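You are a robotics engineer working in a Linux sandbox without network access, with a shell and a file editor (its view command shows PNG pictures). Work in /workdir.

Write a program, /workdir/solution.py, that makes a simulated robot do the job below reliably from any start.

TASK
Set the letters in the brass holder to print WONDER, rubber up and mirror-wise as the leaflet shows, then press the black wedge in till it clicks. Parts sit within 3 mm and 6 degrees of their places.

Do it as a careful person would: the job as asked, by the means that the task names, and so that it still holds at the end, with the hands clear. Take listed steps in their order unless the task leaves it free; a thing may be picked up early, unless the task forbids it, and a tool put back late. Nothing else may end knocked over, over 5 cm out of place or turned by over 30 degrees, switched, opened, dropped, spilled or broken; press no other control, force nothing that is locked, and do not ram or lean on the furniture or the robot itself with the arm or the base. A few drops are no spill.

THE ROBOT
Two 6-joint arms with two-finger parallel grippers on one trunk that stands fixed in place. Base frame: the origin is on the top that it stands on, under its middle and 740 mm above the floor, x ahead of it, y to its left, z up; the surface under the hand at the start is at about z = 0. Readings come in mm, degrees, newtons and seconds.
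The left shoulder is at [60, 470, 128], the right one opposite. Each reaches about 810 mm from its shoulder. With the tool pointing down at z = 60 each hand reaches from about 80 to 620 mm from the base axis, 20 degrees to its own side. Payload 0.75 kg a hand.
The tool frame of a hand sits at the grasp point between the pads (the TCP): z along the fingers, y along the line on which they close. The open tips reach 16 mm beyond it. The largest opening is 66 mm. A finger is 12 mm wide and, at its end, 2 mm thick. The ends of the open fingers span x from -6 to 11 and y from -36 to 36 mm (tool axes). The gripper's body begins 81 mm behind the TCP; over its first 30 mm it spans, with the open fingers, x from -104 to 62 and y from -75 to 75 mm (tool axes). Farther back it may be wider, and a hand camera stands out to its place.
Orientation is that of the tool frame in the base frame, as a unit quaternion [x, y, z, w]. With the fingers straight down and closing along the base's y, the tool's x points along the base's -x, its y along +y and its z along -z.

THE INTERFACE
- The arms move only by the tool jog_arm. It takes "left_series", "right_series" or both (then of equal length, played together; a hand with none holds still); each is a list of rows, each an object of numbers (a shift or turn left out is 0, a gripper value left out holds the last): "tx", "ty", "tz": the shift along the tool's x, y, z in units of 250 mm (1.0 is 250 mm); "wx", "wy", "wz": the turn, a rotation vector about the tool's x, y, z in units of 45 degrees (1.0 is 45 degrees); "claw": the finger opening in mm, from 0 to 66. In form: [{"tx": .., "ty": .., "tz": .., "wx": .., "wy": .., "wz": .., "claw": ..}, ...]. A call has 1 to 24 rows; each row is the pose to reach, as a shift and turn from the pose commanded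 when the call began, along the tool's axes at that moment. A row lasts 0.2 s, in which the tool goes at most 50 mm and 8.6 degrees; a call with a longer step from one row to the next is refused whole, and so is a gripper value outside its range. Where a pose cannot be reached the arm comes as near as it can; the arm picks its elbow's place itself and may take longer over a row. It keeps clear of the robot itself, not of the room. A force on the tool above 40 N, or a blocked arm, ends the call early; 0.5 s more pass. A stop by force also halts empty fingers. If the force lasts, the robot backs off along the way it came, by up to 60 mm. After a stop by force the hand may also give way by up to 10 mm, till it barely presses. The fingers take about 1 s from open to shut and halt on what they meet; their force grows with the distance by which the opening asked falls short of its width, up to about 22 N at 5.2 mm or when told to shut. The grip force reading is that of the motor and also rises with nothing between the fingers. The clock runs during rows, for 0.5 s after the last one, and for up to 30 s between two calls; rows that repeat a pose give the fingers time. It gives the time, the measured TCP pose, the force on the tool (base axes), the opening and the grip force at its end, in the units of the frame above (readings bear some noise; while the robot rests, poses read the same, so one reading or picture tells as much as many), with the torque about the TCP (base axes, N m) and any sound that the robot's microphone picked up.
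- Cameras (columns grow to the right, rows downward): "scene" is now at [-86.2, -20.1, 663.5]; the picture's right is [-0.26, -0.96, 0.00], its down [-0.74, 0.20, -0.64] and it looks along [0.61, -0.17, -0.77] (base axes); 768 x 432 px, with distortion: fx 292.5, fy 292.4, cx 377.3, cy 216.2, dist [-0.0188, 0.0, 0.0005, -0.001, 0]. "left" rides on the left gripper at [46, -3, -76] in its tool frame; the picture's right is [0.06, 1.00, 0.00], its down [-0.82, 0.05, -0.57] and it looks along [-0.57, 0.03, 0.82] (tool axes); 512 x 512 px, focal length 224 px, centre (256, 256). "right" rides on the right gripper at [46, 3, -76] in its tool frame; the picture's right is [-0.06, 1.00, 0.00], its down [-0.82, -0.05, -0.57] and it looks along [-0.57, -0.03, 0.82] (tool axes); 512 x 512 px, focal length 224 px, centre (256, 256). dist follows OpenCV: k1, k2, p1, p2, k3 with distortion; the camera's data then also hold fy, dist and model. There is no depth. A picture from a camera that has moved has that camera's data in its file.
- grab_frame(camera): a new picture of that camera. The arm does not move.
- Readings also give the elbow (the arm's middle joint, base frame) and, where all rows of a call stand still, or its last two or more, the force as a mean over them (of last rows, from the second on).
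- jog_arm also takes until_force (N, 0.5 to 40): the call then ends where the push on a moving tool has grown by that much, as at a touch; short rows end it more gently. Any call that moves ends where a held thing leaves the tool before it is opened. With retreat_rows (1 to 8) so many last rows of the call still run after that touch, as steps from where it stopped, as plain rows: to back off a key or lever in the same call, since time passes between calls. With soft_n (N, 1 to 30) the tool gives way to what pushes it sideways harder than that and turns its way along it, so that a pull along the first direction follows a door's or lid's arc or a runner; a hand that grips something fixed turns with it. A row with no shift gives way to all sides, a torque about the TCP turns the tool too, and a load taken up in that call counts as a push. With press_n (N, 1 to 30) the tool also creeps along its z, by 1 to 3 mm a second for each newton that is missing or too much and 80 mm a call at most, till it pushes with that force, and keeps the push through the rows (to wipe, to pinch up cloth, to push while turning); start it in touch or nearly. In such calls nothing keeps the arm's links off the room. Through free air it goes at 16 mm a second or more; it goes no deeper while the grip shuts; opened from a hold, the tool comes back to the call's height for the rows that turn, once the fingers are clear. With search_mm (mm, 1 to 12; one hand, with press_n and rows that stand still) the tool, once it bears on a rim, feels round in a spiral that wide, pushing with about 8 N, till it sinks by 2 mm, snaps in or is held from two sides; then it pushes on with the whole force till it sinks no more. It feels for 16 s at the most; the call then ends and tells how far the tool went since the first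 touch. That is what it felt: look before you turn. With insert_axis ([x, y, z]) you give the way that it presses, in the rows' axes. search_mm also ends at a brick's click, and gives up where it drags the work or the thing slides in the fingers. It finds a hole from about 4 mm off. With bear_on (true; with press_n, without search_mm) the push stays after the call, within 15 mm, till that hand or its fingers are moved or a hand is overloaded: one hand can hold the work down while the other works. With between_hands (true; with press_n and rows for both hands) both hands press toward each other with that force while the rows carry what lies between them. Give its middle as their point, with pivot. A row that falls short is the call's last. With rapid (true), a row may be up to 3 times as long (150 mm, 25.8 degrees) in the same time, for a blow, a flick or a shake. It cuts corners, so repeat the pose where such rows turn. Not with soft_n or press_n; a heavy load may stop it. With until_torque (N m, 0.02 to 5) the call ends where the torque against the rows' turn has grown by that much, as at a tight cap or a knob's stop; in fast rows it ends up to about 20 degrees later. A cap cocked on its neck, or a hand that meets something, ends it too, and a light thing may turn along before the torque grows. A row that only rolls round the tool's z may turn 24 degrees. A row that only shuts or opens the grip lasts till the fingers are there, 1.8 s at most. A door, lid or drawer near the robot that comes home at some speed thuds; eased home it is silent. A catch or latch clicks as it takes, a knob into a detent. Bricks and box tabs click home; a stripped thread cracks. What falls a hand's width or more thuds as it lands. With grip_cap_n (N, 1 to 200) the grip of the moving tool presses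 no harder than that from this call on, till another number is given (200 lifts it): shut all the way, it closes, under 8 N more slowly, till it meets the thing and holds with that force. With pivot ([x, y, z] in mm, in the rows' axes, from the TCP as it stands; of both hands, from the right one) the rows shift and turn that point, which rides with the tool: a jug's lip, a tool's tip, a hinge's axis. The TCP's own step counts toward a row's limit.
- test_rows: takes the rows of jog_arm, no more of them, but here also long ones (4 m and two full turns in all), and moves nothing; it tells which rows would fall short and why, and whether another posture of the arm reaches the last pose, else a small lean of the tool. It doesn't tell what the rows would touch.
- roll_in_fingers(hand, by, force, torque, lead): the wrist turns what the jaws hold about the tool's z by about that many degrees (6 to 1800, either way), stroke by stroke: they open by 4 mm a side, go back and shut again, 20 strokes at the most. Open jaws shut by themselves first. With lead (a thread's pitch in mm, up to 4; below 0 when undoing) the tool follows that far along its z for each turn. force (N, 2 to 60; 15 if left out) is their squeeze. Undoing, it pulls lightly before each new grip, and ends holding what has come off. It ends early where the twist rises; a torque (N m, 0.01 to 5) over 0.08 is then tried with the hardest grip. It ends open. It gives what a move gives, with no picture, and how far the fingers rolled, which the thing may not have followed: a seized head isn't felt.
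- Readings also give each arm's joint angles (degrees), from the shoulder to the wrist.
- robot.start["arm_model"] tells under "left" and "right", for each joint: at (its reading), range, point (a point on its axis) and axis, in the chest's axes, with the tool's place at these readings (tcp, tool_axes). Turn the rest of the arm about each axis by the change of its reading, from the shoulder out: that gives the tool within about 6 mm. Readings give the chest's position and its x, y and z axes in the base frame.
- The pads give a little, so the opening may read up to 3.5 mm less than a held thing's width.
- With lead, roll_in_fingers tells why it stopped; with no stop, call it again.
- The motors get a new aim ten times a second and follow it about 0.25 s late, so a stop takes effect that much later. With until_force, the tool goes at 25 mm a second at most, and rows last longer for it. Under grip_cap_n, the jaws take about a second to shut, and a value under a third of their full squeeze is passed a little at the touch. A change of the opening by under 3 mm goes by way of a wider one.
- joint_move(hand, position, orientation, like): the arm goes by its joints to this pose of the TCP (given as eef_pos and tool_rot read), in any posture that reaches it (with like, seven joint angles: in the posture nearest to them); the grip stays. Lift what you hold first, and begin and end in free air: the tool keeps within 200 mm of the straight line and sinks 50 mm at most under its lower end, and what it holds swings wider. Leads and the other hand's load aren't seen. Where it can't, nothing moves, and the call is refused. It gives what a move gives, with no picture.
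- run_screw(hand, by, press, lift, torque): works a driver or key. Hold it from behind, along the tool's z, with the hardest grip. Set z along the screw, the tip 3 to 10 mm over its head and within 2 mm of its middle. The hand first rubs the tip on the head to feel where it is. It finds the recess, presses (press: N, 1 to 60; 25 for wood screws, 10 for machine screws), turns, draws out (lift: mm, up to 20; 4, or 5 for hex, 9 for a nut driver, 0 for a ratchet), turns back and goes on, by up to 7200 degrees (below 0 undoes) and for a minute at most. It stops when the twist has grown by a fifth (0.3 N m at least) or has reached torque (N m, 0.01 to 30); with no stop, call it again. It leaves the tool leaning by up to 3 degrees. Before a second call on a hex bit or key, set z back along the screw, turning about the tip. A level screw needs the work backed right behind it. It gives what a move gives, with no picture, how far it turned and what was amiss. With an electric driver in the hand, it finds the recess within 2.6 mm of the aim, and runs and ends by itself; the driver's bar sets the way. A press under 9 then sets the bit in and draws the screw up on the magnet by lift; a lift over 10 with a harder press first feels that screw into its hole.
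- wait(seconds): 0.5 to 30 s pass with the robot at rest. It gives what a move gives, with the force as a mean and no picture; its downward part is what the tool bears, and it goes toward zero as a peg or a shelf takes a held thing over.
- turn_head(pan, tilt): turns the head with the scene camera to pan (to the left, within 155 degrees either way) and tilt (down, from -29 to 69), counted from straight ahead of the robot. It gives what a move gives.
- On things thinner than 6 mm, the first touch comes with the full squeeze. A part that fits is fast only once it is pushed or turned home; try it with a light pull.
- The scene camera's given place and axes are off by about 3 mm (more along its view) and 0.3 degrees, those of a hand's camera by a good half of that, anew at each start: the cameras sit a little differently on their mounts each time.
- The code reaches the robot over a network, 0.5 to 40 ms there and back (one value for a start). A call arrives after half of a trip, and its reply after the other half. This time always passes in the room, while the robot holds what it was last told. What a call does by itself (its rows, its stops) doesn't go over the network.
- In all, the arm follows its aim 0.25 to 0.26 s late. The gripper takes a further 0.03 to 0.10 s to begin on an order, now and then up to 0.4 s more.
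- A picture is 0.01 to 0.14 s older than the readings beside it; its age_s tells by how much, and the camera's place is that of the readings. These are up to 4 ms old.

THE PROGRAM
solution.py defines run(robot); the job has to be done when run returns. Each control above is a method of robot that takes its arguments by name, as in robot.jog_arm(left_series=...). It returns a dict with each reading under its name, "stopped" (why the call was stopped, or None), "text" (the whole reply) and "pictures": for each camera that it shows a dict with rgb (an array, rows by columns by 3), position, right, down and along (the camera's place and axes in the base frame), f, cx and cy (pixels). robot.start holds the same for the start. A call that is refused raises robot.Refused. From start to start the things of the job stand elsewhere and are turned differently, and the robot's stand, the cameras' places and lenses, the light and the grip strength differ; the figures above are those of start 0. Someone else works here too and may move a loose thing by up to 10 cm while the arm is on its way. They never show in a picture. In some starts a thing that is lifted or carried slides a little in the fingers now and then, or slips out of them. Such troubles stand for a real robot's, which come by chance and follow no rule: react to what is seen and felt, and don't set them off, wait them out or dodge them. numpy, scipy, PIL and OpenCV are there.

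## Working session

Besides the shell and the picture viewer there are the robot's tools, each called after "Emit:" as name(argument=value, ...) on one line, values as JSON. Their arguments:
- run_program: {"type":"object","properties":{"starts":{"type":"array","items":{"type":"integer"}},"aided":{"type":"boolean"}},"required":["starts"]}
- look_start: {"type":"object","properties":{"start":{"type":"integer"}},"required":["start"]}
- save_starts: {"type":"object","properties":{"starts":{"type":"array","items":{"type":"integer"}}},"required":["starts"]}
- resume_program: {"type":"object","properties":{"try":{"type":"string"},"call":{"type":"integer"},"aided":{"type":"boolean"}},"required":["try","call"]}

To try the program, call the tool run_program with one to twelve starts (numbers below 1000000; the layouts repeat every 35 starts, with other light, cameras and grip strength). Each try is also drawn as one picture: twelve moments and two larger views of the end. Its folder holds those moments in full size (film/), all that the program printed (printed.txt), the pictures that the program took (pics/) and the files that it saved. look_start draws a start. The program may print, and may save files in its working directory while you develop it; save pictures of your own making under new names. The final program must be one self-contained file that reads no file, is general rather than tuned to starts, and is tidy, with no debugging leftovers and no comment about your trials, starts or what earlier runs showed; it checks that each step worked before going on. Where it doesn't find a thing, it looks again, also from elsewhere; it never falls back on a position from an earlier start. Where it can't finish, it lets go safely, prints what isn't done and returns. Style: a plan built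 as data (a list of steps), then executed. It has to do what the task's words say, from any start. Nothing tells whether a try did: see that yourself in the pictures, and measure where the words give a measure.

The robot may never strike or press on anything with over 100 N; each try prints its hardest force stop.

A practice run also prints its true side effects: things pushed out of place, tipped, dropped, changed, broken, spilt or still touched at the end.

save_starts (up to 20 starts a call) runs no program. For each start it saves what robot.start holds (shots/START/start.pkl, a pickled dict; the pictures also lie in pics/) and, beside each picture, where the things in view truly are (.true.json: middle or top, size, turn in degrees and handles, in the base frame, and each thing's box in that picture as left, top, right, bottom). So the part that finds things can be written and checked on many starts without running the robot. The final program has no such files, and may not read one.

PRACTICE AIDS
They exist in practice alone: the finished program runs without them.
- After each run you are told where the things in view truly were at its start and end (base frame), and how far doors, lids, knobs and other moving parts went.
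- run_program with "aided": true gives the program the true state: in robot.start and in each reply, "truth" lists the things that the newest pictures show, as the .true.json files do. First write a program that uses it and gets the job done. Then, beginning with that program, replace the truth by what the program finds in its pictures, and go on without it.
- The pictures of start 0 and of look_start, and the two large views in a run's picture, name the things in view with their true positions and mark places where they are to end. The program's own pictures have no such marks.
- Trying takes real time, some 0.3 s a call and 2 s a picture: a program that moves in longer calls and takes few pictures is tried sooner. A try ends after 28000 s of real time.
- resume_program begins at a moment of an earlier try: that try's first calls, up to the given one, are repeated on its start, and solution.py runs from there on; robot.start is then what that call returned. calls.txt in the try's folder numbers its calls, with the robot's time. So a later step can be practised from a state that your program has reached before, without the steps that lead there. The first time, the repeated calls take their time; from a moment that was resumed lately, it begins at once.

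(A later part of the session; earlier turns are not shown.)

```bash
cd /workdir && ls && cat build.py && cat parts/p1*.py
```

```text
__pycache__
an1.py
build.py
cal1.py
cal2.py
cal3.py
cal4.py
cal5.py
cal6.py
cal7.py
core.py
crop.py
dev.py
devlog.py
exp1.py
g1.py
g2.py
g3.py
g4.py
mont.py
my
parts
pics
runs
shots
solution.py
start0
t1.py
t2.py
t3.py
tab.py
topview.py
v1.py
v2.py
import glob
s=''.join(open(f).read() for f in sorted(glob.glob('/workdir/parts/p*.py')))
s=s.replace('@GLYPHS@',open('/workdir/my/glyphtext.txt').read())
open('/workdir/core.py','w').write(s.rstrip()+'\n')
"""Set the rubber letters of WONDER into the brass holder and lock them with the wedge.

Lengths are in mm, angles in degrees, poses are 4 x 4 matrices in the base frame.  A piece's own
frame has its origin under its foot, z up and x along the line of type.  The holder's x points to
the end that takes the wedge, so a piece that is set has the holder's axes.
"""
import itertools
from collections import namedtuple

import cv2
import numpy as np
from scipy.ndimage import gaussian_filter1d
from scipy.spatial.transform import Rotation

# ------------------------------------------------------------------------------------- the things

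WEDGE = "wedge"
ROW = ("R", "E", "D", "N", "O", "W", WEDGE)      # from the holder's plain end, as in the leaflet
WIDTH = {"W": 27.0, "O": 21.6, "N": 19.7, "D": 18.0, "E": 14.9, "R": 16.2, "A": 23.0, "S": 13.6,
         WEDGE: 14.0}
TWO_WAY = ("O", "N", "S", WEDGE)                 # the same after half a turn
DEPTH = 22.0
WOOD_TOP, RUBBER_TOP, GLYPH_TOP = 26.8, 29.35, 31.0
WEDGE_TOP, WEDGE_TAPER, WEDGE_FOOT = 28.0, 8.0, 7.5
HOLDER_LENGTH, HOLDER_WIDTH, RIM, FLOOR = 154.0, 39.1, 23.0, 11.0
CHANNEL_END, MARK = 66.7, 58.0                   # the dark mark on the floor is the wedge's place

GLYPH_ART = """
@GLYPHS@
"""
GLYPHS = {letter: np.array([[".-+#".index(c) / 3 for c in line.split()[i]]
                            for line in block.splitlines()], np.float32)
          for letters, block in zip(("WOND", "ERAS"), GLYPH_ART.strip().split("\n\n"))
          for i, letter in enumerate(letters)}


def row_end(name):
    """Where along the holder the pieces that come before this one end."""
    return -CHANNEL_END + sum(WIDTH[before] for before in ROW[:ROW.index(name)])


def slot(name):
    """Where the middle of a piece belongs along the holder."""
    return row_end(name) + WIDTH[name] / 2 + (name == WEDGE)


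class Trouble(Exception):
    """A step did not come out as it should."""


# ------------------------------------------------------------------------------------------ poses

def pose(position=(0, 0, 0), rotation=None):
    matrix = np.eye(4)
    matrix[:3, 3] = position
    if rotation is not None:
        matrix[:3, :3] = rotation
    return matrix


def spin(vector):
    return Rotation.from_rotvec(vector, degrees=True).as_matrix()


def spin_of(rotation):
    return Rotation.from_matrix(rotation[:3, :3]).as_rotvec(degrees=True)


def shift(x=0.0, y=0.0, z=0.0):
    return pose((x, y, z))


def turn(x=0.0, y=0.0, z=0.0):
    return pose(rotation=spin((x, y, z)))


def upright(x, y, yaw, z=0.0):
    return shift(x, y, z) @ turn(z=yaw)


def inverse(matrix):
    return pose(-matrix[:3, :3].T @ matrix[:3, 3], matrix[:3, :3].T)


def carry(matrix, points):
    return np.asarray(points) @ matrix[:3, :3].T + matrix[:3, 3]


def yaw_of(matrix):
    return np.degrees(np.arctan2(matrix[1, 0], matrix[0, 0]))


def lean_of(matrix):
    return np.degrees(np.arccos(np.clip(matrix[2, 2], -1, 1)))


def righting(place):
    """The least turn that lays a block flat on one of its faces."""
    up = place[:3, np.argmax(abs(place[2, :3]))]
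    axis = np.cross(up * np.sign(up[2]), (0, 0, 1))
    return np.degrees(axis / np.sinc(np.arcsin(np.linalg.norm(axis)) / np.pi))


def turned(place, vector, point):
    """A pose turned in the base frame about one of its own points."""
    pivot = pose(carry(place, point))
    return pivot @ turn(*vector) @ inverse(pivot) @ place


def angle_between(a, b):
    return np.linalg.norm(spin_of(inverse(a) @ b))


def nudges(place, xs, ys, yaws):
    """A pose shifted along its own level axes and turned about the vertical, in all these ways."""
    frame = upright(*place[:2, 3], yaw_of(place))
    grid = np.array(list(itertools.product(xs, ys, yaws)), float)
    moves = np.tile(np.eye(4), (len(grid), 1, 1))
    moves[:, :3, :3], moves[:, :2, 3] = spin(grid[:, 2:] * (0, 0, 1)), grid[:, :2]
    return frame @ moves @ inverse(frame) @ place


def wrap(angle, period=360):
    return (angle + period / 2) % period - period / 2


def apart(a, b):
    """Level distance between two poses."""
    return np.hypot(*(a[:2, 3] - b[:2, 3]))


def between(a, b, part):
    return pose(a[:3, 3] + part * (b[:3, 3] - a[:3, 3]),
                a[:3, :3] @ spin(part * spin_of(inverse(a) @ b)))


# ------------------------------------------------------------------------------------- kinematics

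SIDE = {"left": 1, "right": -1}
SHOULDER = {hand: np.array([60.0, 470.0 * side, 128.0]) for hand, side in SIDE.items()}
UPPER_ARM, FOREARM, HAND_LENGTH = np.array([59.55, 0.0, 300.0]), 300.0, 199.8
JOINT_RANGE = np.array([[-175, -104, 2, -175, -105, -175], [175, 70, 178, 175, 126, 175]])
FLANGE = np.array([[0.0, 0.0, 1.0], [0.0, 1.0, 0.0], [-1.0, 0.0, 0.0]])
DOWN = turn(y=180)                               # fingers down, the camera looking along +x
Chain = namedtuple("Chain", "tool axes points")


def forward(hand, joints):
    """The tool's pose, and each joint's axis and place.  Both arms count as the right one."""
    links = ((2, (0, 0, 0)), (1, UPPER_ARM), (1, (FOREARM, 0, 0)), (0, (0, 0, 0)),
             (1, (0, 0, 0)), (0, (HAND_LENGTH, 0, 0)))
    place, rotation, axes, points = SHOULDER[hand], np.eye(3), [], []
    for angle, (axis, link) in zip(np.subtract(joints, (0, 0, 90, 0, 0, 0)), links):
        axes.append(rotation[:, axis])
        points.append(place)
        rotation = rotation @ spin(np.eye(3)[axis] * angle)
        place = place + rotation @ link
    return Chain(pose(place, rotation @ FLANGE), np.array(axes), np.array(points))


def joints_for(hand, tool):
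    """The joint angles for a tool pose; out of reach, those of the stretched arm."""
    wrist = tool[:3, 3] - HAND_LENGTH * tool[:3, 2] - SHOULDER[hand]
    span, upper = np.linalg.norm(wrist), np.linalg.norm(UPPER_ARM)
    cosines = ((upper ** 2 + span ** 2 - FOREARM ** 2) / (2 * upper * span),
               (upper ** 2 + FOREARM ** 2 - span ** 2) / (2 * upper * FOREARM))
    at_shoulder, at_elbow = np.degrees(np.arccos(np.clip(cosines, -1, 1)))
    crook, swing, rise = np.degrees(np.arctan2((UPPER_ARM[0], wrist[1], wrist[2]),
                                               (UPPER_ARM[2], wrist[0], np.hypot(*wrist[:2]))))
    shoulder, elbow = 90 - rise - at_shoulder - crook, 180 - at_elbow + crook
    forearm = spin((0, 0, swing)) @ spin((0, shoulder + elbow - 90, 0))
    m = forearm.T @ tool[:3, :3] @ FLANGE.T
    wrist_joints = np.arctan2((m[1, 0], np.hypot(m[0, 1], m[0, 2]), m[0, 1]),
                              (-m[2, 0], m[0, 0], m[0, 2]))
    return np.r_[swing, shoulder, elbow, np.degrees(wrist_joints)]
```

```bash
cd /workdir && ls parts && cat parts/p2*.py | cut -c1-200
```

```text
p1.py
p2.py
p3.py
p4.py
# ----------------------------------------------------------------------------------------- vision

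RED, YELLOW, DARK = range(3)                     # channels that set rubber, wood or brass, and
CHANNELS = np.array([[1, -1.4, 0.4], [0, 1, -1], [-1 / 3] * 3], np.float32)      # black apart
FINGER_OUTLINE = np.array([[15.3, 19.3, -20], [8.17, 0.48, 18.24], [-1.29, -0.22, 16.34],
                           [-14.5, 3.45, -20]])
Fit = namedtuple("Fit", "pose share count")      # share: of the edge points in view that were met


class Solid:
    """Stacked rectangles (width, depth, z) of one colour; an open end adjoins another solid."""

    def __init__(self, channel, rings, bottom=True, top=True, seam=None):
        self.channel, self.seam = channel, seam
        self.corners = np.array([(sx * w / 2, sy * d / 2, z) for w, d, z in rings
                                 for sx, sy in ((1, -1), (1, 1), (-1, 1), (-1, -1))])
        last = len(self.corners) - 4
        self.faces = [(r + i, r + (i + 1) % 4, r + 4 + (i + 1) % 4, r + 4 + i)
                      for r in range(0, last, 4) for i in range(4)]
        self.faces += [(3, 2, 1, 0)] * bottom + [tuple(range(last, last + 4))] * top
        a, b, c = (self.corners[[face[i] for face in self.faces]] for i in range(3))
        self.normals = np.cross(b - a, c - b)
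        self.offsets = (self.normals * a).sum(1)

    def outline(self, eye):
        """The edges round the faces that an eye sees, all running the same way."""
        edges = {(face[i], face[(i + 1) % 4]) for i in range(4)
                 for face in itertools.compress(self.faces, self.normals @ eye > self.offsets)}
        return [(self.corners[i], self.corners[j], self.channel) for i, j in sorted(edges)
                if (j, i) not in edges
                and not self.corners[i, 2] == self.corners[j, 2] == self.seam]


class Shape:
    def __init__(self, *solids):
        self.solids = solids
        self.corners = np.vstack([solid.corners for solid in solids])
        self.middle = (self.corners.min(0) + self.corners.max(0)) / 2

    def outline(self, eye):
        return [edge for solid in self.solids for edge in solid.outline(eye)]

    def resting(self, rotation, x, y, z=0.0):
        """Its pose when it rests at height z, turned so, with its middle over x, y."""
        middle, lowest = carry(rotation, self.middle), carry(rotation, self.corners)[:, 2].min()
        return shift(x - middle[0], y - middle[1], z - lowest) @ rotation


class Fingers:
    """The outline of both fingers in the tool's frame."""
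    middle = np.zeros(3)

    def __init__(self, opening):
        one = FINGER_OUTLINE + (0, opening / 2, 0)
        self.sides = one, one * (1, -1, 1)

    def outline(self, _eye):
        return [(a, b, DARK) for line in (self.sides[0], self.sides[1][::-1])
                for a, b in zip(line, line[1:])]


def stamp_shape(width):
    return Shape(Solid(YELLOW, [(width, DEPTH, 0), (width, DEPTH, WOOD_TOP)], top=False,
                       seam=WOOD_TOP),
                 Solid(RED, [(width, DEPTH, WOOD_TOP), (width, DEPTH, RUBBER_TOP)], bottom=False))


SHAPES = {letter: stamp_shape(WIDTH[letter]) for letter in GLYPHS}
SHAPES[WEDGE] = Shape(Solid(DARK, [(WEDGE_FOOT, DEPTH, 0), (WIDTH[WEDGE], DEPTH, WEDGE_TAPER),
                                   (WIDTH[WEDGE], DEPTH, WEDGE_TOP)]))
HOLDER = Shape(Solid(YELLOW, [(HOLDER_LENGTH, HOLDER_WIDTH, 1),
                              (HOLDER_LENGTH, HOLDER_WIDTH, RIM)]))


def remap(image, pixels):
    grid = np.float32(pixels).reshape(len(pixels), -1, 2)
    values = cv2.remap(image, grid, None, cv2.INTER_LINEAR, borderMode=cv2.BORDER_REPLICATE)
    return values.reshape(pixels.shape[:-1] + image.shape[2:])


def likeness(a, b):
    a, b = a - a.mean(), b - b.mean()
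    return float((a * b).sum() / (np.linalg.norm(a) * np.linalg.norm(b) + 1e-9))


def camera_pose(picture):
    axes = np.array([picture["right"], picture["down"], picture["along"]]).T
    return pose(picture["position"], Rotation.from_matrix(axes).as_matrix())


class View:
    """A picture, balanced so that the table is a middle grey, and its camera's pose."""

    def __init__(self, picture, camera):
        self.camera = camera
        self.focal = np.array([picture["f"], picture.get("fy", picture["f"])])
        self.centre = np.array([picture["cx"], picture["cy"]]) - 0.5
        rgb = np.float32(picture["rgb"])
        if "dist" in picture:
            lens = np.eye(3)
            lens[[0, 1], [0, 1]], lens[:2, 2] = self.focal, self.centre
            rgb = cv2.undistort(rgb, lens, np.array(picture["dist"], float))
        lit = rgb[::4, ::4].reshape(-1, 3)
        lit = lit[lit.min(1) > 0.55 * np.percentile(lit.min(1), 85)]
        tint = np.median(lit / lit.mean(1, keepdims=True), 0)
        self.rgb = np.float32(rgb * 140 / (tint * np.median(lit.mean(1))))
        self.channels = self.rgb @ CHANNELS.T
        soft = cv2.GaussianBlur(self.channels, (0, 0), 0.8)
        self.grey = -soft[..., DARK]
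        self.redness = soft[..., RED] / (self.grey + 20)
        self.yellowness = soft[..., YELLOW] / (self.grey + 20)
        self.warmth = self.redness + 1.4 * self.yellowness
        self.blind = np.ones(rgb.shape[:2], np.uint8)
        self.blind[5:-5, 5:-5] = 0

    def project(self, points):
        local = carry(inverse(self.camera), points)
        return self.focal * local[..., :2] / np.maximum(local[..., 2:], 5) + self.centre

    def drop(self, pixels, z):
        """The points at height z that these pixels show."""
        flat = (np.asarray(pixels, float) - self.centre) / self.focal
        rays = np.concatenate([flat, np.ones_like(flat[..., :1])], -1) @ self.camera[:3, :3].T
        eye = self.camera[:3, 3]
        return eye + rays * (z - eye[2]) / np.minimum(rays[..., 2:], -1e-3)

    def cover(self, mask, points, margin=4):
        """Paint the outline of a convex thing into a mask."""
        hull = cv2.convexHull(np.int32(np.clip(self.project(points), -4000, 4000)))
        cv2.fillConvexPoly(mask, hull, 1)
        if margin:
            cv2.polylines(mask, [hull], True, 1, 2 * margin)
        return mask

    def hide_fingers(self, tool, opening):
        for side in Fingers(opening).sides:
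            outer, tip, heel, inner = self.project(carry(tool, side))
            away = np.sign(outer[0] - tip[0]) * 600
            edge = np.int32([outer + (away, -70), outer, tip, heel, heel + 8 * (inner - heel),
                             outer + (away, 600)])
            cv2.fillPoly(self.blind, [edge], 1)
            cv2.polylines(self.blind, [edge], True, 1, 7)
        self.blind[470:] = 1

    def hidden(self, pixels, blind=None):
        blind = self.blind if blind is None else blind
        pixels = np.int32(np.clip(pixels + 0.5, 0, np.array(blind.shape[::-1]) - 1))
        return blind[pixels[..., 1], pixels[..., 0]] > 0

    def sample(self, image, points):
        return remap(image, self.project(points))

    def edge_points(self, shape, place, blind, spacing=5):
        """Points along the outline in view: in the shape's frame, their direction and channel."""
        found = [np.zeros((0, 7))]
        for a, b, channel in shape.outline(carry(inverse(place), self.camera[:3, 3])):
            part = np.linspace(0, 1, 60)
            pixels = self.project(carry(place, a + np.outer(part, b - a)))
            run = np.r_[0, np.cumsum(np.minimum(np.hypot(*np.diff(pixels, axis=0).T), 30))]
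            count = int((run[-1] - 4) / spacing)
            if count > 0:
                part = np.interp(2 + (np.arange(count) + 0.5) * (run[-1] - 4) / count, run, part)
                way = np.r_[(b - a) / np.linalg.norm(b - a), channel]
                found.append(np.c_[a + np.outer(part, b - a), np.tile(way, (count, 1))])
        found = np.vstack(found)
        found = found[~self.hidden(self.project(carry(place, found[:, :3])), blind)]
        return found[:, :3], found[:, 3:6], np.int32(found[:, 6])

    def find_edges(self, place, points, ways, channels, reach, on_brass):
        """Seek each edge across its line, where its channel falls off toward the outside."""
        pixels = self.project(carry(place, points))
        along = self.project(carry(place, points + 0.1 * ways)) - pixels
        along /= np.linalg.norm(along, axis=1, keepdims=True) + 1e-9
        outward = along[:, ::-1] * (-1, 1)
        steps = np.arange(-reach - 2, reach + 2.01, 0.25)
        grid = (pixels[:, None, None] + steps[:, None, None] * outward[:, None, None]
                + np.arange(-2, 3)[:, None] * along[:, None, None])
        index = np.arange(len(points))
        profile = remap(self.channels, grid).mean(2)[index, :, channels]
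        fall = -4 * gaussian_filter1d(profile, 2.4, axis=1, order=1)[:, 7:-7]
        if on_brass:
            fall[channels == YELLOW] = abs(fall[channels == YELLOW])
        steps, middle = steps[8:-8], fall[:, 1:-1]
        peaks = np.where((middle > fall[:, :-2]) & (middle >= fall[:, 2:]), middle, 0)
        best = np.argmax(peaks * np.exp(-0.5 * (steps / reach) ** 2), 1)
        a, b, c = (fall[index, best + i] for i in range(3))
        offset = steps[best] + 0.125 * (a - c) / np.minimum(a - 2 * b + c, -1e-6)
        clear = peaks[index, best] > np.where(channels == DARK, 7, 3)
        return pixels + np.where(clear, offset, 0)[:, None] * outward, outward, clear

    def fit(self, shape, guess, spread, reaches=(6, 4, 3, 2, 2), blind=None, on_brass=False):
        """Lay a shape's outline on the picture's edges.

        spread tells how far the guess may be off: turns about, then shifts along its own axes.
        """
        def moved(change):
            rotation = spin(change[:3])
            return guess @ pose(shape.middle + change[3:] - rotation @ shape.middle, rotation)

        change, firmness = np.zeros(6), np.diag(np.power(spread, -2.0))
        for reach in reaches:
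            points, ways, channels = self.edge_points(shape, moved(change), blind)
            if len(points) < 4:
                return Fit(guess, 0.0, 0)
            edges, outward, clear = self.find_edges(moved(change), points, ways, channels, reach,
                                                    on_brass)

            def misses(change):
                return ((self.project(carry(moved(change), points)) - edges) * outward).sum(1)

            slopes = np.array([misses(change + 0.01 * step) - misses(change - 0.01 * step)
                               for step in np.eye(6)]).T / 0.02
            for scale in (reach / 2, reach / 3, reach / 4):
                miss = misses(change)
                weighed = slopes.T * clear / (1 + (miss / scale) ** 2) ** 2 / (0.2 * reach) ** 2
                change = change - np.linalg.solve(weighed @ slopes + firmness,
                                                  weighed @ miss + firmness @ change)
        met = clear & (abs(misses(change)) < 1.0)
        return Fit(moved(change), met.mean(), int(met.sum()))

    def best_outline(self, shape, places, colour, blind=None, gap=2.5):
        """Of these poses, which lie round the middle one, that with the colour only inside."""
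        guess = places[len(places) // 2]
        points, ways, _ = self.edge_points(shape, guess, np.zeros_like(self.blind), spacing=7)
        if not len(points):
            return guess
        ends = np.einsum("nij,kpj->knpi", places[:, :3, :3], np.array([points, points + ways]))
        pixels, ahead = self.project(ends + places[:, None, :3, 3])
        outward = (ahead - pixels)[..., ::-1] * (-1, 1)
        outward *= gap / (np.linalg.norm(outward, axis=-1, keepdims=True) + 1e-9)
        seen = ~self.hidden(pixels, blind)
        step = remap(colour, pixels - outward) - remap(colour, pixels + outward)
        score = (step * seen).sum(1) / (seen.sum(1) + 0.15 * len(points))
        far = np.linalg.norm(places[:, :3, 3] - guess[:3, 3], axis=1)
        return places[np.argmax(score * (1 - far / 400))]

    def blobs(self, mask, least):
        """The pixels of each connected patch of a mask."""
        count, labels, stats, _ = cv2.connectedComponentsWithStats(np.uint8(mask))
        return [np.argwhere(labels[y:y + h, x:x + w] == i)[:, ::-1] + (x, y)
                for i, (x, y, w, h, area) in enumerate(stats) if i and area >= least]

    def face(self, place, width, z=GLYPH_TOP - 0.3):
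        """The ink on a stamp's top, laid out like the glyphs."""
        ticks = (np.arange(14) - 6.5) / 16
        points = np.stack(np.broadcast_arrays(ticks * width, -ticks[:, None] * DEPTH, z), -1)
        return -self.sample(self.rgb, carry(place, points))[..., 0]

    def reads(self, letter, place):
        return likeness(self.face(place, WIDTH[letter]), GLYPHS[letter])

    def label(self, letter, place):
        """How much better index letters show on the y sides of a stamp than on its x sides."""
        eye, marks = carry(inverse(place), self.camera[:3, 3]), 0.0
        for axis, sign in ((1, 1), (0, -1)):
            half = (WIDTH[letter], DEPTH)[axis] / 2
            slant = (abs(eye[axis]) - half) / np.linalg.norm(eye)
            if slant > 0.15:
                points = np.zeros((15, 15, 3))
                points[..., axis] = np.sign(eye[axis]) * half
                points[..., 1 - axis] = np.linspace(-5, 5, 15)
                points[..., 2] = np.linspace(9, 22, 15)[:, None]
                wood = self.sample(self.grey, carry(place, points))
                marks += sign * (wood.std(1).mean() / wood.mean() - 0.04)
        return marks

    def rubber_tops(self, z):
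        """Guesses at the pose of each red top: (pose, extent along x, extent along y)."""
        red = cv2.morphologyEx(np.uint8(self.redness > 0.26), cv2.MORPH_CLOSE, np.ones((5, 5)))
        for pixels in self.blobs(red, 60):
            points = self.drop(pixels, z + RUBBER_TOP - 0.6)
            (x, y), (a, b), yaw = cv2.minAreaRect(np.float32(points[:, :2]))
            if 10 < min(a, b) and max(a, b) < 38 and self.hidden(pixels).mean() < 0.15:
                yield upright(x, y, yaw, z), a, b

    def read_stamp(self, top, a, b, tilt):
        """Which letter a red top shows: (letter, fit), or None."""
        guesses = []
        for quarter, letter in itertools.product(range(4), GLYPHS):
            if quarter < 2 or letter not in TWO_WAY:
                place, (along, across) = top @ turn(z=90 * quarter), ((a, b), (b, a))[quarter % 2]
                misfit = abs(np.log(along / across * DEPTH / WIDTH[letter]))
                guesses.append((self.reads(letter, place) - misfit, letter, place))
        results = []
        for _, letter, place in sorted(guesses, key=lambda guess: -guess[0])[:4]:
            fit = self.fit(SHAPES[letter], place, (tilt, tilt, 6, 4, 4, 6), (4, 3, 2, 2))
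            match = self.reads(letter, fit.pose)
            if match > 0.68 and fit.share > 0.55:
                hint = np.clip(self.label(letter, fit.pose), -0.05, 0.05) * (letter == "O")
                results.append((match + 0.2 * fit.share + hint, letter, fit))
        return max(results, key=lambda result: result[0])[1:] if results else None

    def match_blob(self, name, pixels, rests, z):
        """The way of resting in which a piece best covers a blob: (overlap, pose)."""
        shape, corner = SHAPES[name], pixels.min(0) - 20
        seen = np.zeros(np.ptp(pixels, axis=0)[::-1] + 40, np.uint8)
        cv2.fillConvexPoly(seen, cv2.convexHull(np.int32(pixels - corner)), 1)
        if name != WEDGE:
            grid = np.moveaxis(np.indices(seen.shape)[::-1], 0, -1) + corner
            seen += seen & ((remap(self.redness, grid) > 0.24) | (remap(self.grey, grid) < 45))
        middle, results = np.argwhere(seen).mean(0)[::-1] + corner, []
        for rest, yaw in itertools.product(rests, range(0, 360, 10)):
            rotation = turn(z=yaw) @ rest
            level = carry(shape.resting(rotation, 0, 0, z), shape.middle)[2]
            place = shape.resting(rotation, *self.drop(middle, level)[:2], z)
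            above = carry(inverse(place), self.camera[:3, 3])[2] > WOOD_TOP
            drawn = np.zeros_like(seen)
            for value, solid in list(enumerate(shape.solids, 1))[::1 if above else -1]:
                outline = self.project(carry(place, solid.corners)) - corner
                cv2.fillConvexPoly(drawn, cv2.convexHull(np.int32(outline * 8)), value, shift=3)
            either = (seen > 0) | (drawn > 0)
            results.append(((seen == drawn)[either].mean(), place))
        return max(results, key=lambda result: result[0])
```

```bash
cd /workdir && cat parts/p3*.py
```

```text
# ---------------------------------------------------------------------------------------- the arm

NEARLY = np.array([0.12, 0.7, 0.2, 0, 0, 0])


class Arm:
    """One arm.  Poses given to it are true ones; it allows for its joints' offsets and friction."""

    def __init__(self, robot, hand):
        self.robot, self.hand, self.reply = robot, hand, robot.start
        self.command = self.reading()
        self.mount = inverse(self.reading()) @ camera_pose(robot.start["pictures"][hand])
        self.mount_error = np.eye(4)
        self.offsets, self.doubt = np.zeros(6), np.eye(6) * 3.0 ** 2
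        self.bias = np.zeros(6)

    def value(self, name):
        return self.reply[f"{self.hand}_{name}"]

    def reading(self):
        return pose(self.value("eef_pos"), Rotation.from_quat(self.value("tool_rot")).as_matrix())

    def axes(self, tool):
        return forward(self.hand, joints_for(self.hand, tool)).axes

    def to_true(self, tool, sign=1):
        return pose(tool[:3, 3], spin(sign * self.offsets @ self.axes(tool)) @ tool[:3, :3])

    def to_read(self, tool):
        near = self.to_true(tool, -1)
        return pose(tool[:3, 3], spin(-self.offsets @ self.axes(near)) @ tool[:3, :3])

    def tool(self):
        return self.to_true(self.reading())

    def learn(self, view, error, spread):
        """Refine the joints' offsets from the turn by which a view is off, and right the view."""
        axes = self.axes(view.reading).T
        self.doubt += np.eye(6) * 0.15 ** 2
        gain = self.doubt @ axes.T @ np.linalg.inv(axes @ self.doubt @ axes.T + spread)
        self.offsets = self.offsets + gain @ error
        self.doubt -= gain @ axes @ self.doubt
        before = view.tool
        self.place(view)
        return view.tool @ inverse(before)

    def tilt_doubt(self):
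        axes = self.axes(self.reading()).T[:2]
        return max(0.5, np.sqrt(np.trace(axes @ self.doubt @ axes.T) / 2))

    def place(self, view):
        view.tool = self.to_true(view.reading)
        view.camera = view.tool @ self.mount_error @ self.mount

    def look(self):
        picture = self.robot.grab_frame(camera=self.hand)["pictures"][self.hand]
        view = View(picture, np.eye(4))
        view.reading = camera_pose(picture) @ inverse(self.mount)
        self.place(view)
        view.hide_fingers(view.tool, self.value("grip_width"))
        return view

    def calibrate(self):
        """Find from the fingers' outline where the camera sits on the hand."""
        view, fingers = self.look(), Fingers(self.value("grip_width"))
        view.blind[:] = 0
        fits = [view.fit(fingers, view.tool @ shift(z=z), (0.05, 0.05, 0.05, 3, 3, 4),
                         (14, 10, 6, 6, 4, 3, 2, 2)) for z in (0, -3, 3)]
        fit = max(fits, key=lambda fit: fit.share)
        if fit.share > 0.7:
            self.mount_error = inverse(fit.pose) @ view.tool @ self.mount_error
        return fit.share > 0.7

    def send(self, commands, claw=None, **options):
        """Play commanded poses, one to a row."""
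        for first in range(0, len(commands), 24):
            batch, rows = commands[first:first + 24], []
            for command in batch:
                change = inverse(self.command) @ command
                numbers = np.r_[change[:3, 3] / 250, spin_of(change) / 45]
                rows.append(dict(zip(("tx", "ty", "tz", "wx", "wy", "wz"), map(float, numbers))))
                if claw is not None:
                    rows[-1]["claw"] = float(claw)
            self.reply = self.robot.jog_arm(**{f"{self.hand}_series": rows}, **options)
            self.command = batch[-1]
            if self.reply["stopped"]:
                self.command = self.reading()
                raise Trouble(self.reply["stopped"])

    def grip(self, opening, rows=2):
        self.send([self.command] * rows, opening)

    def straight(self, command, step):
        change = inverse(self.command) @ command
        count = int(max(np.linalg.norm(change[:3, 3]) / step, np.linalg.norm(spin_of(change)) / 7))
        return [between(self.command, command, (i + 1) / (count + 1)) for i in range(count + 1)]

    def aim(self, goal, now):
        """The joint angles for a goal; a heavy joint that is nearly there stays where it is."""
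        goal, free = self.to_read(goal), np.ones(6, bool)
        wanted, weight = joints_for(self.hand, goal), np.array([1, 1, 1, 0.7, 0.7, 2.0])
        for group in ([1], [0, 2]):
            free[group] = abs(wanted - now)[group] > NEARLY[group]
            wanted[~free] = now[~free]
            chain = forward(self.hand, wanted)
            levers = np.radians(np.cross(chain.axes, chain.tool[:3, 3] - chain.points))
            miss = np.r_[goal[:3, 3] - chain.tool[:3, 3], spin_of(goal @ inverse(chain.tool))]
            wanted[free] += np.linalg.lstsq((np.c_[levers, chain.axes][free] * weight).T,
                                            miss * weight, rcond=None)[0]
        return wanted, np.sign(wanted - now) * (abs(wanted - now) > 0.1)

    def lead(self, joints, ways):
        """The command that takes the joints to these angles against their friction."""
        points = forward(self.hand, joints).points - SHOULDER[self.hand]
        elbow, wrist = points[[2, 4]] @ spin((0, 0, joints[0]))[:, 0]
        load = (0.8 * elbow + 1.5 * wrist) / 1000
        lag = ways * np.array([0.15, 1.15 * load, 0.35, 0.25, 0.1, 0.3]) + (0, -load, 0.15, 0, 0, 0)
        lag[[2, 4]] += np.array([-0.4, 0.4]) * lag[1] * np.clip(2 * load - 0.8, 0, 1)
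        return forward(self.hand, joints + lag + self.bias).tool

    def joints(self):
        return joints_for(self.hand, self.reading())

    def glide(self, goal, step=12, claw=None):
        """Go straight to a goal through free air, and note how far the joints stay behind."""
        wanted, ways = self.aim(goal, self.joints())
        ahead = self.lead(wanted, ways)
        self.send(self.straight(ahead, step) + [ahead, self.lead(wanted, 0 * ways)], claw)
        self.bias += 0.5 * np.clip(wanted - self.joints(), -0.6, 0.6) * (1, 0, 1, 1, 1, 1)

    def settle(self, goal, within=0.8, tries=5, step=12):
        """Glide to a goal again and again till the tool is there; gives the distance left."""
        for attempt in range(tries + 1):
            off = inverse(goal) @ self.tool()
            distance, angles = np.linalg.norm(off[:3, 3]), abs(spin_of(off))
            if attempt == tries or distance < within and (angles < np.array([1.2, 1.2, 0.6]) * within).all():
                return distance
            self.glide(goal, step)

    def push(self, goals, step=4, claw=None):
        """Go through goals that may lie beyond what the tool meets."""
        rows, start, now = [], self.command, self.joints()
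        for goal in goals:
            now, ways = self.aim(goal, now)
            rows += self.straight(self.lead(now, ways), step)
            self.command = rows[-1]
        self.command = start
        self.send(rows, claw)

    def swing(self, goal):
        """The poses of a sweep round the shoulder to a goal, with the wrist within its range."""
        def polar(tool):
            x, y, z = tool[:3, 3] - SHOULDER[self.hand]
            joints = joints_for(self.hand, tool)
            heading = np.degrees(np.arctan2(-tool[0, 1], tool[1, 1]))
            heading = joints[0] - joints[5] + wrap(heading - joints[0] + joints[5])
            rest = spin_of(inverse(turn(z=heading) @ DOWN) @ tool)
            return np.r_[np.degrees(np.arctan2(y, x)), np.hypot(x, y), z, heading, rest]

        def tool_at(v):
            position = SHOULDER[self.hand] + spin((0, 0, v[0])) @ (v[1], 0, v[2])
            return pose(position) @ turn(z=v[3]) @ DOWN @ turn(*v[4:])

        a, b = polar(self.command), polar(self.to_read(goal))
        length = np.linalg.norm((np.radians(b[0] - a[0]) * max(a[1], b[1]), *(b - a)[1:3]))
        count = 1 + int(max(length / 36, np.linalg.norm((b - a)[3:]) / 7.5))
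        return [tool_at(a + (b - a) * (i + 1) / count) for i in range(count)]
```

```bash
cd /workdir && cat parts/p4*.py
```

```text
# --------------------------------------------------------------------------------------- the room

BODY = np.array([[[-30, -75, -112], [30, 75, -81]], [[-106, -23, -135], [-30, 23, -81]],
                 [[30, -10, -90], [62, 10, -66]], [[-32, -32, -220], [32, 32, -112]]], float)
BODY += np.array([[-8], [8]])                    # boxes round the hand, with a margin
FIXED = np.array([(10, 0, z, 28) for z in range(0, 480, 30)]        # balls round the head's post
                 + [(*shoulder[:2], z, 62) for shoulder in SHOULDER.values() for z in (40, 110)]
                 + [(*shoulder[:2] + 82 * spin((0, 0, angle))[:2, 0], 3, 18)
                    for shoulder in SHOULDER.values() for angle in range(0, 360, 15)])
RIM_BALLS = np.array([(x, y, RIM - 5, 5) for x in range(-72, 73, 6) for y in (-15, 15)]
                     + [(x, y, RIM - 5, 5) for x in (-72, 72) for y in (-8, 0, 8)], float)
LEAFLET_LEAN, LONGEST_SPAN = np.radians(36), 594.0
FINGERTIP = np.array([3.0, 0.0, 17.0])
TUMBLED = (turn(y=90), turn(x=90), turn(x=180))


def finger_boxes(opening):
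    one = np.array([[[-4, 0, 6], [10, 5, 18]], [[-7, 0, -6], [13, 12, 6]],
                    [[-15, 0, -30], [16, 24, -6]], [[-20, 0, -81], [20, 40, -30]]], float)
    one[..., 1] += opening / 2
    return np.concatenate([one, np.sort(one * (1, -1, 1), axis=1)])


def within_reach(hand, tool):
    """A pose drawn in toward the shoulder as far as the arm needs it."""
    wrist = tool[:3, 3] - HAND_LENGTH * tool[:3, 2] - SHOULDER[hand]
    part = np.sqrt((LONGEST_SPAN - 4) ** 2 - wrist[2] ** 2) / np.hypot(*wrist[:2])
    return shift(*wrist[:2] * min(part - 1, 0)) @ tool


def grasp_width(name, hold):
    return np.ptp(SHAPES[name].corners @ hold[:3, 1])


def holds(name, piece):
    """The ways to take a piece from above, as (effort, the tool's pose in the piece's frame)."""
    corners = carry(piece, SHAPES[name].corners)
    x, y, _ = carry(piece, SHAPES[name].middle)
    z = max(corners[:, 2].max() - 7.4, corners[:, 2].min() + 11)
    for axis in np.argsort(abs(piece[2, :3]))[:2]:
        across = np.degrees(np.arctan2(piece[1, axis], piece[0, axis]))
        for side, pitch in itertools.product((90, -90), (0, 12, -12, 24, -24, 34, -36, -48)):
            tool = upright(x, y, across + side, z) @ turn(y=pitch) @ DOWN @ shift(z=6)
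            yield abs(pitch) / 12, inverse(piece) @ tool @ pose(-FINGERTIP)


class Room:
    """What is known of the things on the table."""

    def __init__(self):
        self.wall, self.leaflet = -590.0, upright(430, -200, 0)
        self.holder = None
        self.row = []            # the pieces that are set
        self.pieces = {}         # the poses of the loose ones that have been told apart
        self.spots = []          # where the head saw something small
        self.shades = []         # a raster over the table, what the head sees worst coming first

    def on_table(self, points):
        x, y = points[..., 0], points[..., 1]
        return ((carry(inverse(self.leaflet), points)[..., 0] < -4) & (x > -40)
                & (y > self.wall + 8) & (y < 235))

    def in_holder(self, point, margin=0.0):
        if self.holder is None:
            return False
        x, y, _ = abs(carry(inverse(self.holder), point))
        return x < HOLDER_LENGTH / 2 + margin and y < HOLDER_WIDTH / 2 + margin

    def seat(self, name):
        return self.holder @ shift(slot(name), 0, FLOOR)

    def middle(self, name):
        return carry(self.pieces[name], SHAPES[name].middle)

    def map_bounds(self, view):
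        """Find the dark foot of the side wall and the bright foot of the leaflet."""
        ys = np.arange(-700.0, -540.0)
        floor = np.stack(np.broadcast_arrays(np.arange(200.0, 460, 5)[:, None], ys, 0), -1)
        profile = np.median(view.sample(view.grey, floor), 0)
        self.wall = ys[np.argmax(gaussian_filter1d(profile, 14) - gaussian_filter1d(profile, 3))]
        places = nudges(upright(0, -200, 0), range(360, 620, 3), [0], range(-12, 13))
        line = np.array([(x, y, 0, 1) for y in range(-150, 151, 10) for x in (-5, 5)])
        grey = view.sample(view.grey, np.einsum("nij,pj->npi", places[:, :3], line))
        step = np.minimum(grey[:, 1::2] - grey[:, ::2], 50).mean(1)
        self.leaflet = places[np.argmax(step - 0.05 * places[:, 0, 3])]

    def map_holder(self, view, table):
        """Find the holder, but not which way round it lies; tells whether it was found."""
        fits = []
        for pixels in view.blobs(table & (view.yellowness > 0.42), 80):
            (x, y), (a, b), yaw = cv2.minAreaRect(np.float32(view.drop(pixels, 15)[:, :2]))
            if max(a, b) > 80:
                places = nudges(upright(x, y, yaw + 90 * (b > a)), range(-40, 41, 4),
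                                range(-9, 10, 3), range(-8, 9, 2))
                guess = view.best_outline(HOLDER, places, np.clip(view.yellowness, 0, 0.6))
                fits.append(view.fit(HOLDER, guess, (0.1, 0.1, 4, 6, 6, 0.5), (3, 2, 2)))
        fit = max(fits, key=lambda fit: fit.count, default=None)
        if fit is None or fit.share < 0.4:
            return False
        yaw = yaw_of(fit.pose)
        if self.holder is not None:
            yaw = yaw_of(self.holder) + wrap(yaw - yaw_of(self.holder), 180)
        self.holder = upright(*fit.pose[:2, 3], yaw)
        return True

    def survey(self, view):
        """Take stock from the head's picture; tells whether the holder is in it."""
        self.map_bounds(view)
        grid = np.moveaxis(np.indices(view.grey.shape)[::-1], 0, -1)
        table = self.on_table(view.drop(grid, 0)) & (view.blind == 0)
        found = self.map_holder(view, table)
        if found:
            table &= view.cover(np.zeros_like(view.blind), carry(self.holder, HOLDER.corners), 1) == 0
        self.spots = []
        for mask in (view.warmth > 0.25, (view.grey < 75) & (view.warmth < 0.2)):
            for pixels in view.blobs(mask & table, 12):
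                points = view.drop(pixels, 16)
                if np.ptp(points, axis=0).max() < 70:
                    self.spots.append(points.mean(0))
        raster = np.array(list(itertools.product((90, 200, 310, 420), range(-520, 200, 130), [16])))
        around = np.array(list(itertools.product(range(-60, 61, 10), range(-60, 61, 10), [0])))
        light = view.sample(view.grey, raster[:, None] + around).mean(1)
        self.shades = [point for point in raster[np.argsort(light)]
                       if self.on_table(point) and np.hypot(*(point - SHOULDER["right"])[:2]) > 90]
        return found

    def strangers(self):
        """The spots at which no known piece stands."""
        return [spot for spot in self.spots if not self.in_holder(spot, 6) and all(
            np.hypot(*(spot - self.middle(name))[:2]) > 26 for name in self.pieces)]

    def forget(self, name):
        point = self.middle(name)
        self.spots = [spot for spot in self.spots if np.hypot(*(spot - point)[:2]) > 26]
        del self.pieces[name]

    def balls(self, without=None, holder=True):
        """Balls (x, y, z, radius) round all that stands about."""
        balls = [FIXED] + [[(*spot, 16)] for spot in self.strangers()]
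        balls += [[(*self.middle(name), 16)] for name in self.pieces if name != without]
        if holder and self.holder is not None:
            balls.append(np.c_[carry(self.holder, RIM_BALLS[:, :3]), RIM_BALLS[:, 3]])
            balls += [[(*carry(self.seat(name), (0, 0, 21)), 10)] for name in self.row]
        return np.vstack(balls)

    def clearance(self, hand, tool, opening, balls):
        """How many mm a pose is from touching something or from the arm's limits."""
        joints = joints_for(hand, tool)
        wrist = tool[:3, 3] - HAND_LENGTH * tool[:3, 2]
        limits = (LONGEST_SPAN - np.linalg.norm(wrist - SHOULDER[hand]), joints[4] - 14,
                  3 * np.min((joints - JOINT_RANGE[0], JOINT_RANGE[1] - joints)) - 24)
        crook = SHOULDER[hand][1] + 300 * np.prod(np.sin(np.radians(joints[:2])))
        boxes = np.concatenate([BODY, finger_boxes(opening)])
        local = carry(inverse(tool), balls[:, :3])[:, None]
        outside = np.maximum(np.maximum(boxes[:, 0] - local, local - boxes[:, 1]), 0)
        loose = (np.linalg.norm(outside, axis=-1) - balls[:, 3:]).min()
        corners = carry(tool, boxes[:, np.indices((2, 2, 2)).reshape(3, 8).T, range(3)])
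        _, y, z = corners.reshape(-1, 3).T
        behind = carry(inverse(self.leaflet), corners)[..., 0].ravel()
        leaflet = z * np.sin(LEAFLET_LEAN) - behind * np.cos(LEAFLET_LEAN)
        other_job = np.minimum(np.maximum(235 - y, z - 60), np.maximum(275 - y, z - 145))
        return min(*limits, crook - self.wall - 42, loose, z.min(), y.min() - self.wall - 4,
                   leaflet.min(), other_job.min())

    def strain(self, hand, tools, opening, balls):
        """What it costs to bring the tool to these poses; infinite where it does not fit."""
        least = np.inf
        for tool in tools:
            least = min(least, self.clearance(hand, tool, opening, balls))
            if least < -4:
                return np.inf
        return max(0, 12 - least) / 8 + max(0, -least) * 2 + 0.5 * (hand == "left")

    def table_strain(self, hand, name, tool, hold):
        return self.strain(hand, (tool, shift(z=26) @ tool), grasp_width(name, hold) + 12,
                           self.balls(without=name))

    def seats(self, hand, name, hold):
        """The ways to set a piece that is held so, as (cost, its pose in the holder)."""
        tip = carry(hold, FINGERTIP)
        if abs(hold[1, 1]) < 0.98 or hold[2, 2] > -0.79 or tip[2] < RIM - FLOOR + 1.5:
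            return []
        balls, found = self.balls(without=name, holder=False), []
        for half in range(1 + (name in TWO_WAY)):
            seat = shift(slot(name), 0, FLOOR) @ turn(z=180 * half)
            tools = [self.holder @ shift(x, 0, z) @ seat @ hold for x, z in ((0, 0), (6, 36))]
            found.append((self.strain(hand, tools, DEPTH + 10, balls), seat))
        return [(cost, seat) for cost, seat in found if cost < np.inf]

    def free_places(self, name):
        """Roomy places on the table, the handiest first."""
        balls = self.balls(without=name)
        places = np.array(list(itertools.product(range(170, 420, 30), range(-390, 130, 30), [16])))
        room = (np.linalg.norm(places[:, None] - balls[:, :3], axis=-1) - balls[:, 3]).min(1)
        room = np.minimum(room, -carry(inverse(self.leaflet), places)[:, 0] - 40)
        cost = np.linalg.norm(places - (280, -130, 16), axis=1) - 4 * np.minimum(room, 75)
        return places[np.argsort(cost)][room[np.argsort(cost)] > 34]

    def can_set(self, name, piece):
        """Whether a hand can take a piece from this pose straight into the holder."""
        return any(self.table_strain(hand, name, piece @ hold, hold) + cost + effort < 4
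                   for effort, hold in holds(name, piece) if effort < 3 for hand in SIDE
                   for cost, _ in self.seats(hand, name, hold))

    def stopover(self, hand, name, hold, piece):
        """A pose on the table from which a piece that is held so is nearer to being set."""
        quarters = [turn(*hold[:3, 1] * 90 * count) for count in (0, 1, -1)]
        rests = [pose(rotation=(piece @ quarter)[:3, :3]) for quarter in quarters]
        rests = [turn(*righting(rest)) @ rest for rest in rests]
        rests = sorted((rest for rest in rests if (rest @ hold)[2, 2] < -0.55), key=lean_of)
        for rest, (x, y, _) in itertools.product(rests[:1], self.free_places(name)):
            options = []
            for yaw in range(0, 360, 30):
                goal = SHAPES[name].resting(turn(z=yaw) @ rest, x, y)
                options.append((self.table_strain(hand, name, goal @ hold, hold), yaw, goal))
            for cost, _, goal in sorted(options):
                if cost < 1.6 and (lean_of(goal) > 45 or self.can_set(name, goal)):
                    return goal
        return None

    def picks(self, name):
        """The ways to pick a loose piece up, as (hand, hold), the best first."""
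        piece, options = self.pieces[name], []
        for hand, (effort, hold) in itertools.product(SIDE, holds(name, piece)):
            cost = effort + self.table_strain(hand, name, piece @ hold, hold)
            if cost < np.inf:
                if lean_of(piece) < 45:
                    cost += min([6] + [effort + cost for cost, _ in self.seats(hand, name, hold)])
                else:
                    cost += 0 if self.rights(piece, hold) else 20
                options.append((cost + 0.01 * (hold[2, 0] > 0), len(options), hand, hold))
        return [option[2:] for option in sorted(options)]

    @staticmethod
    def rights(piece, hold):
        """Whether a quarter turn of the wrist brings a tumbled piece nearer to standing."""
        rests = (piece @ turn(*hold[:3, 1] * angle) for angle in (90, -90))
        return any(lean_of(rest) < lean_of(piece) - 45 and (rest @ hold)[2, 2] < -0.55
                   and (rest @ hold)[2, 0] > -0.84 for rest in rests)
```

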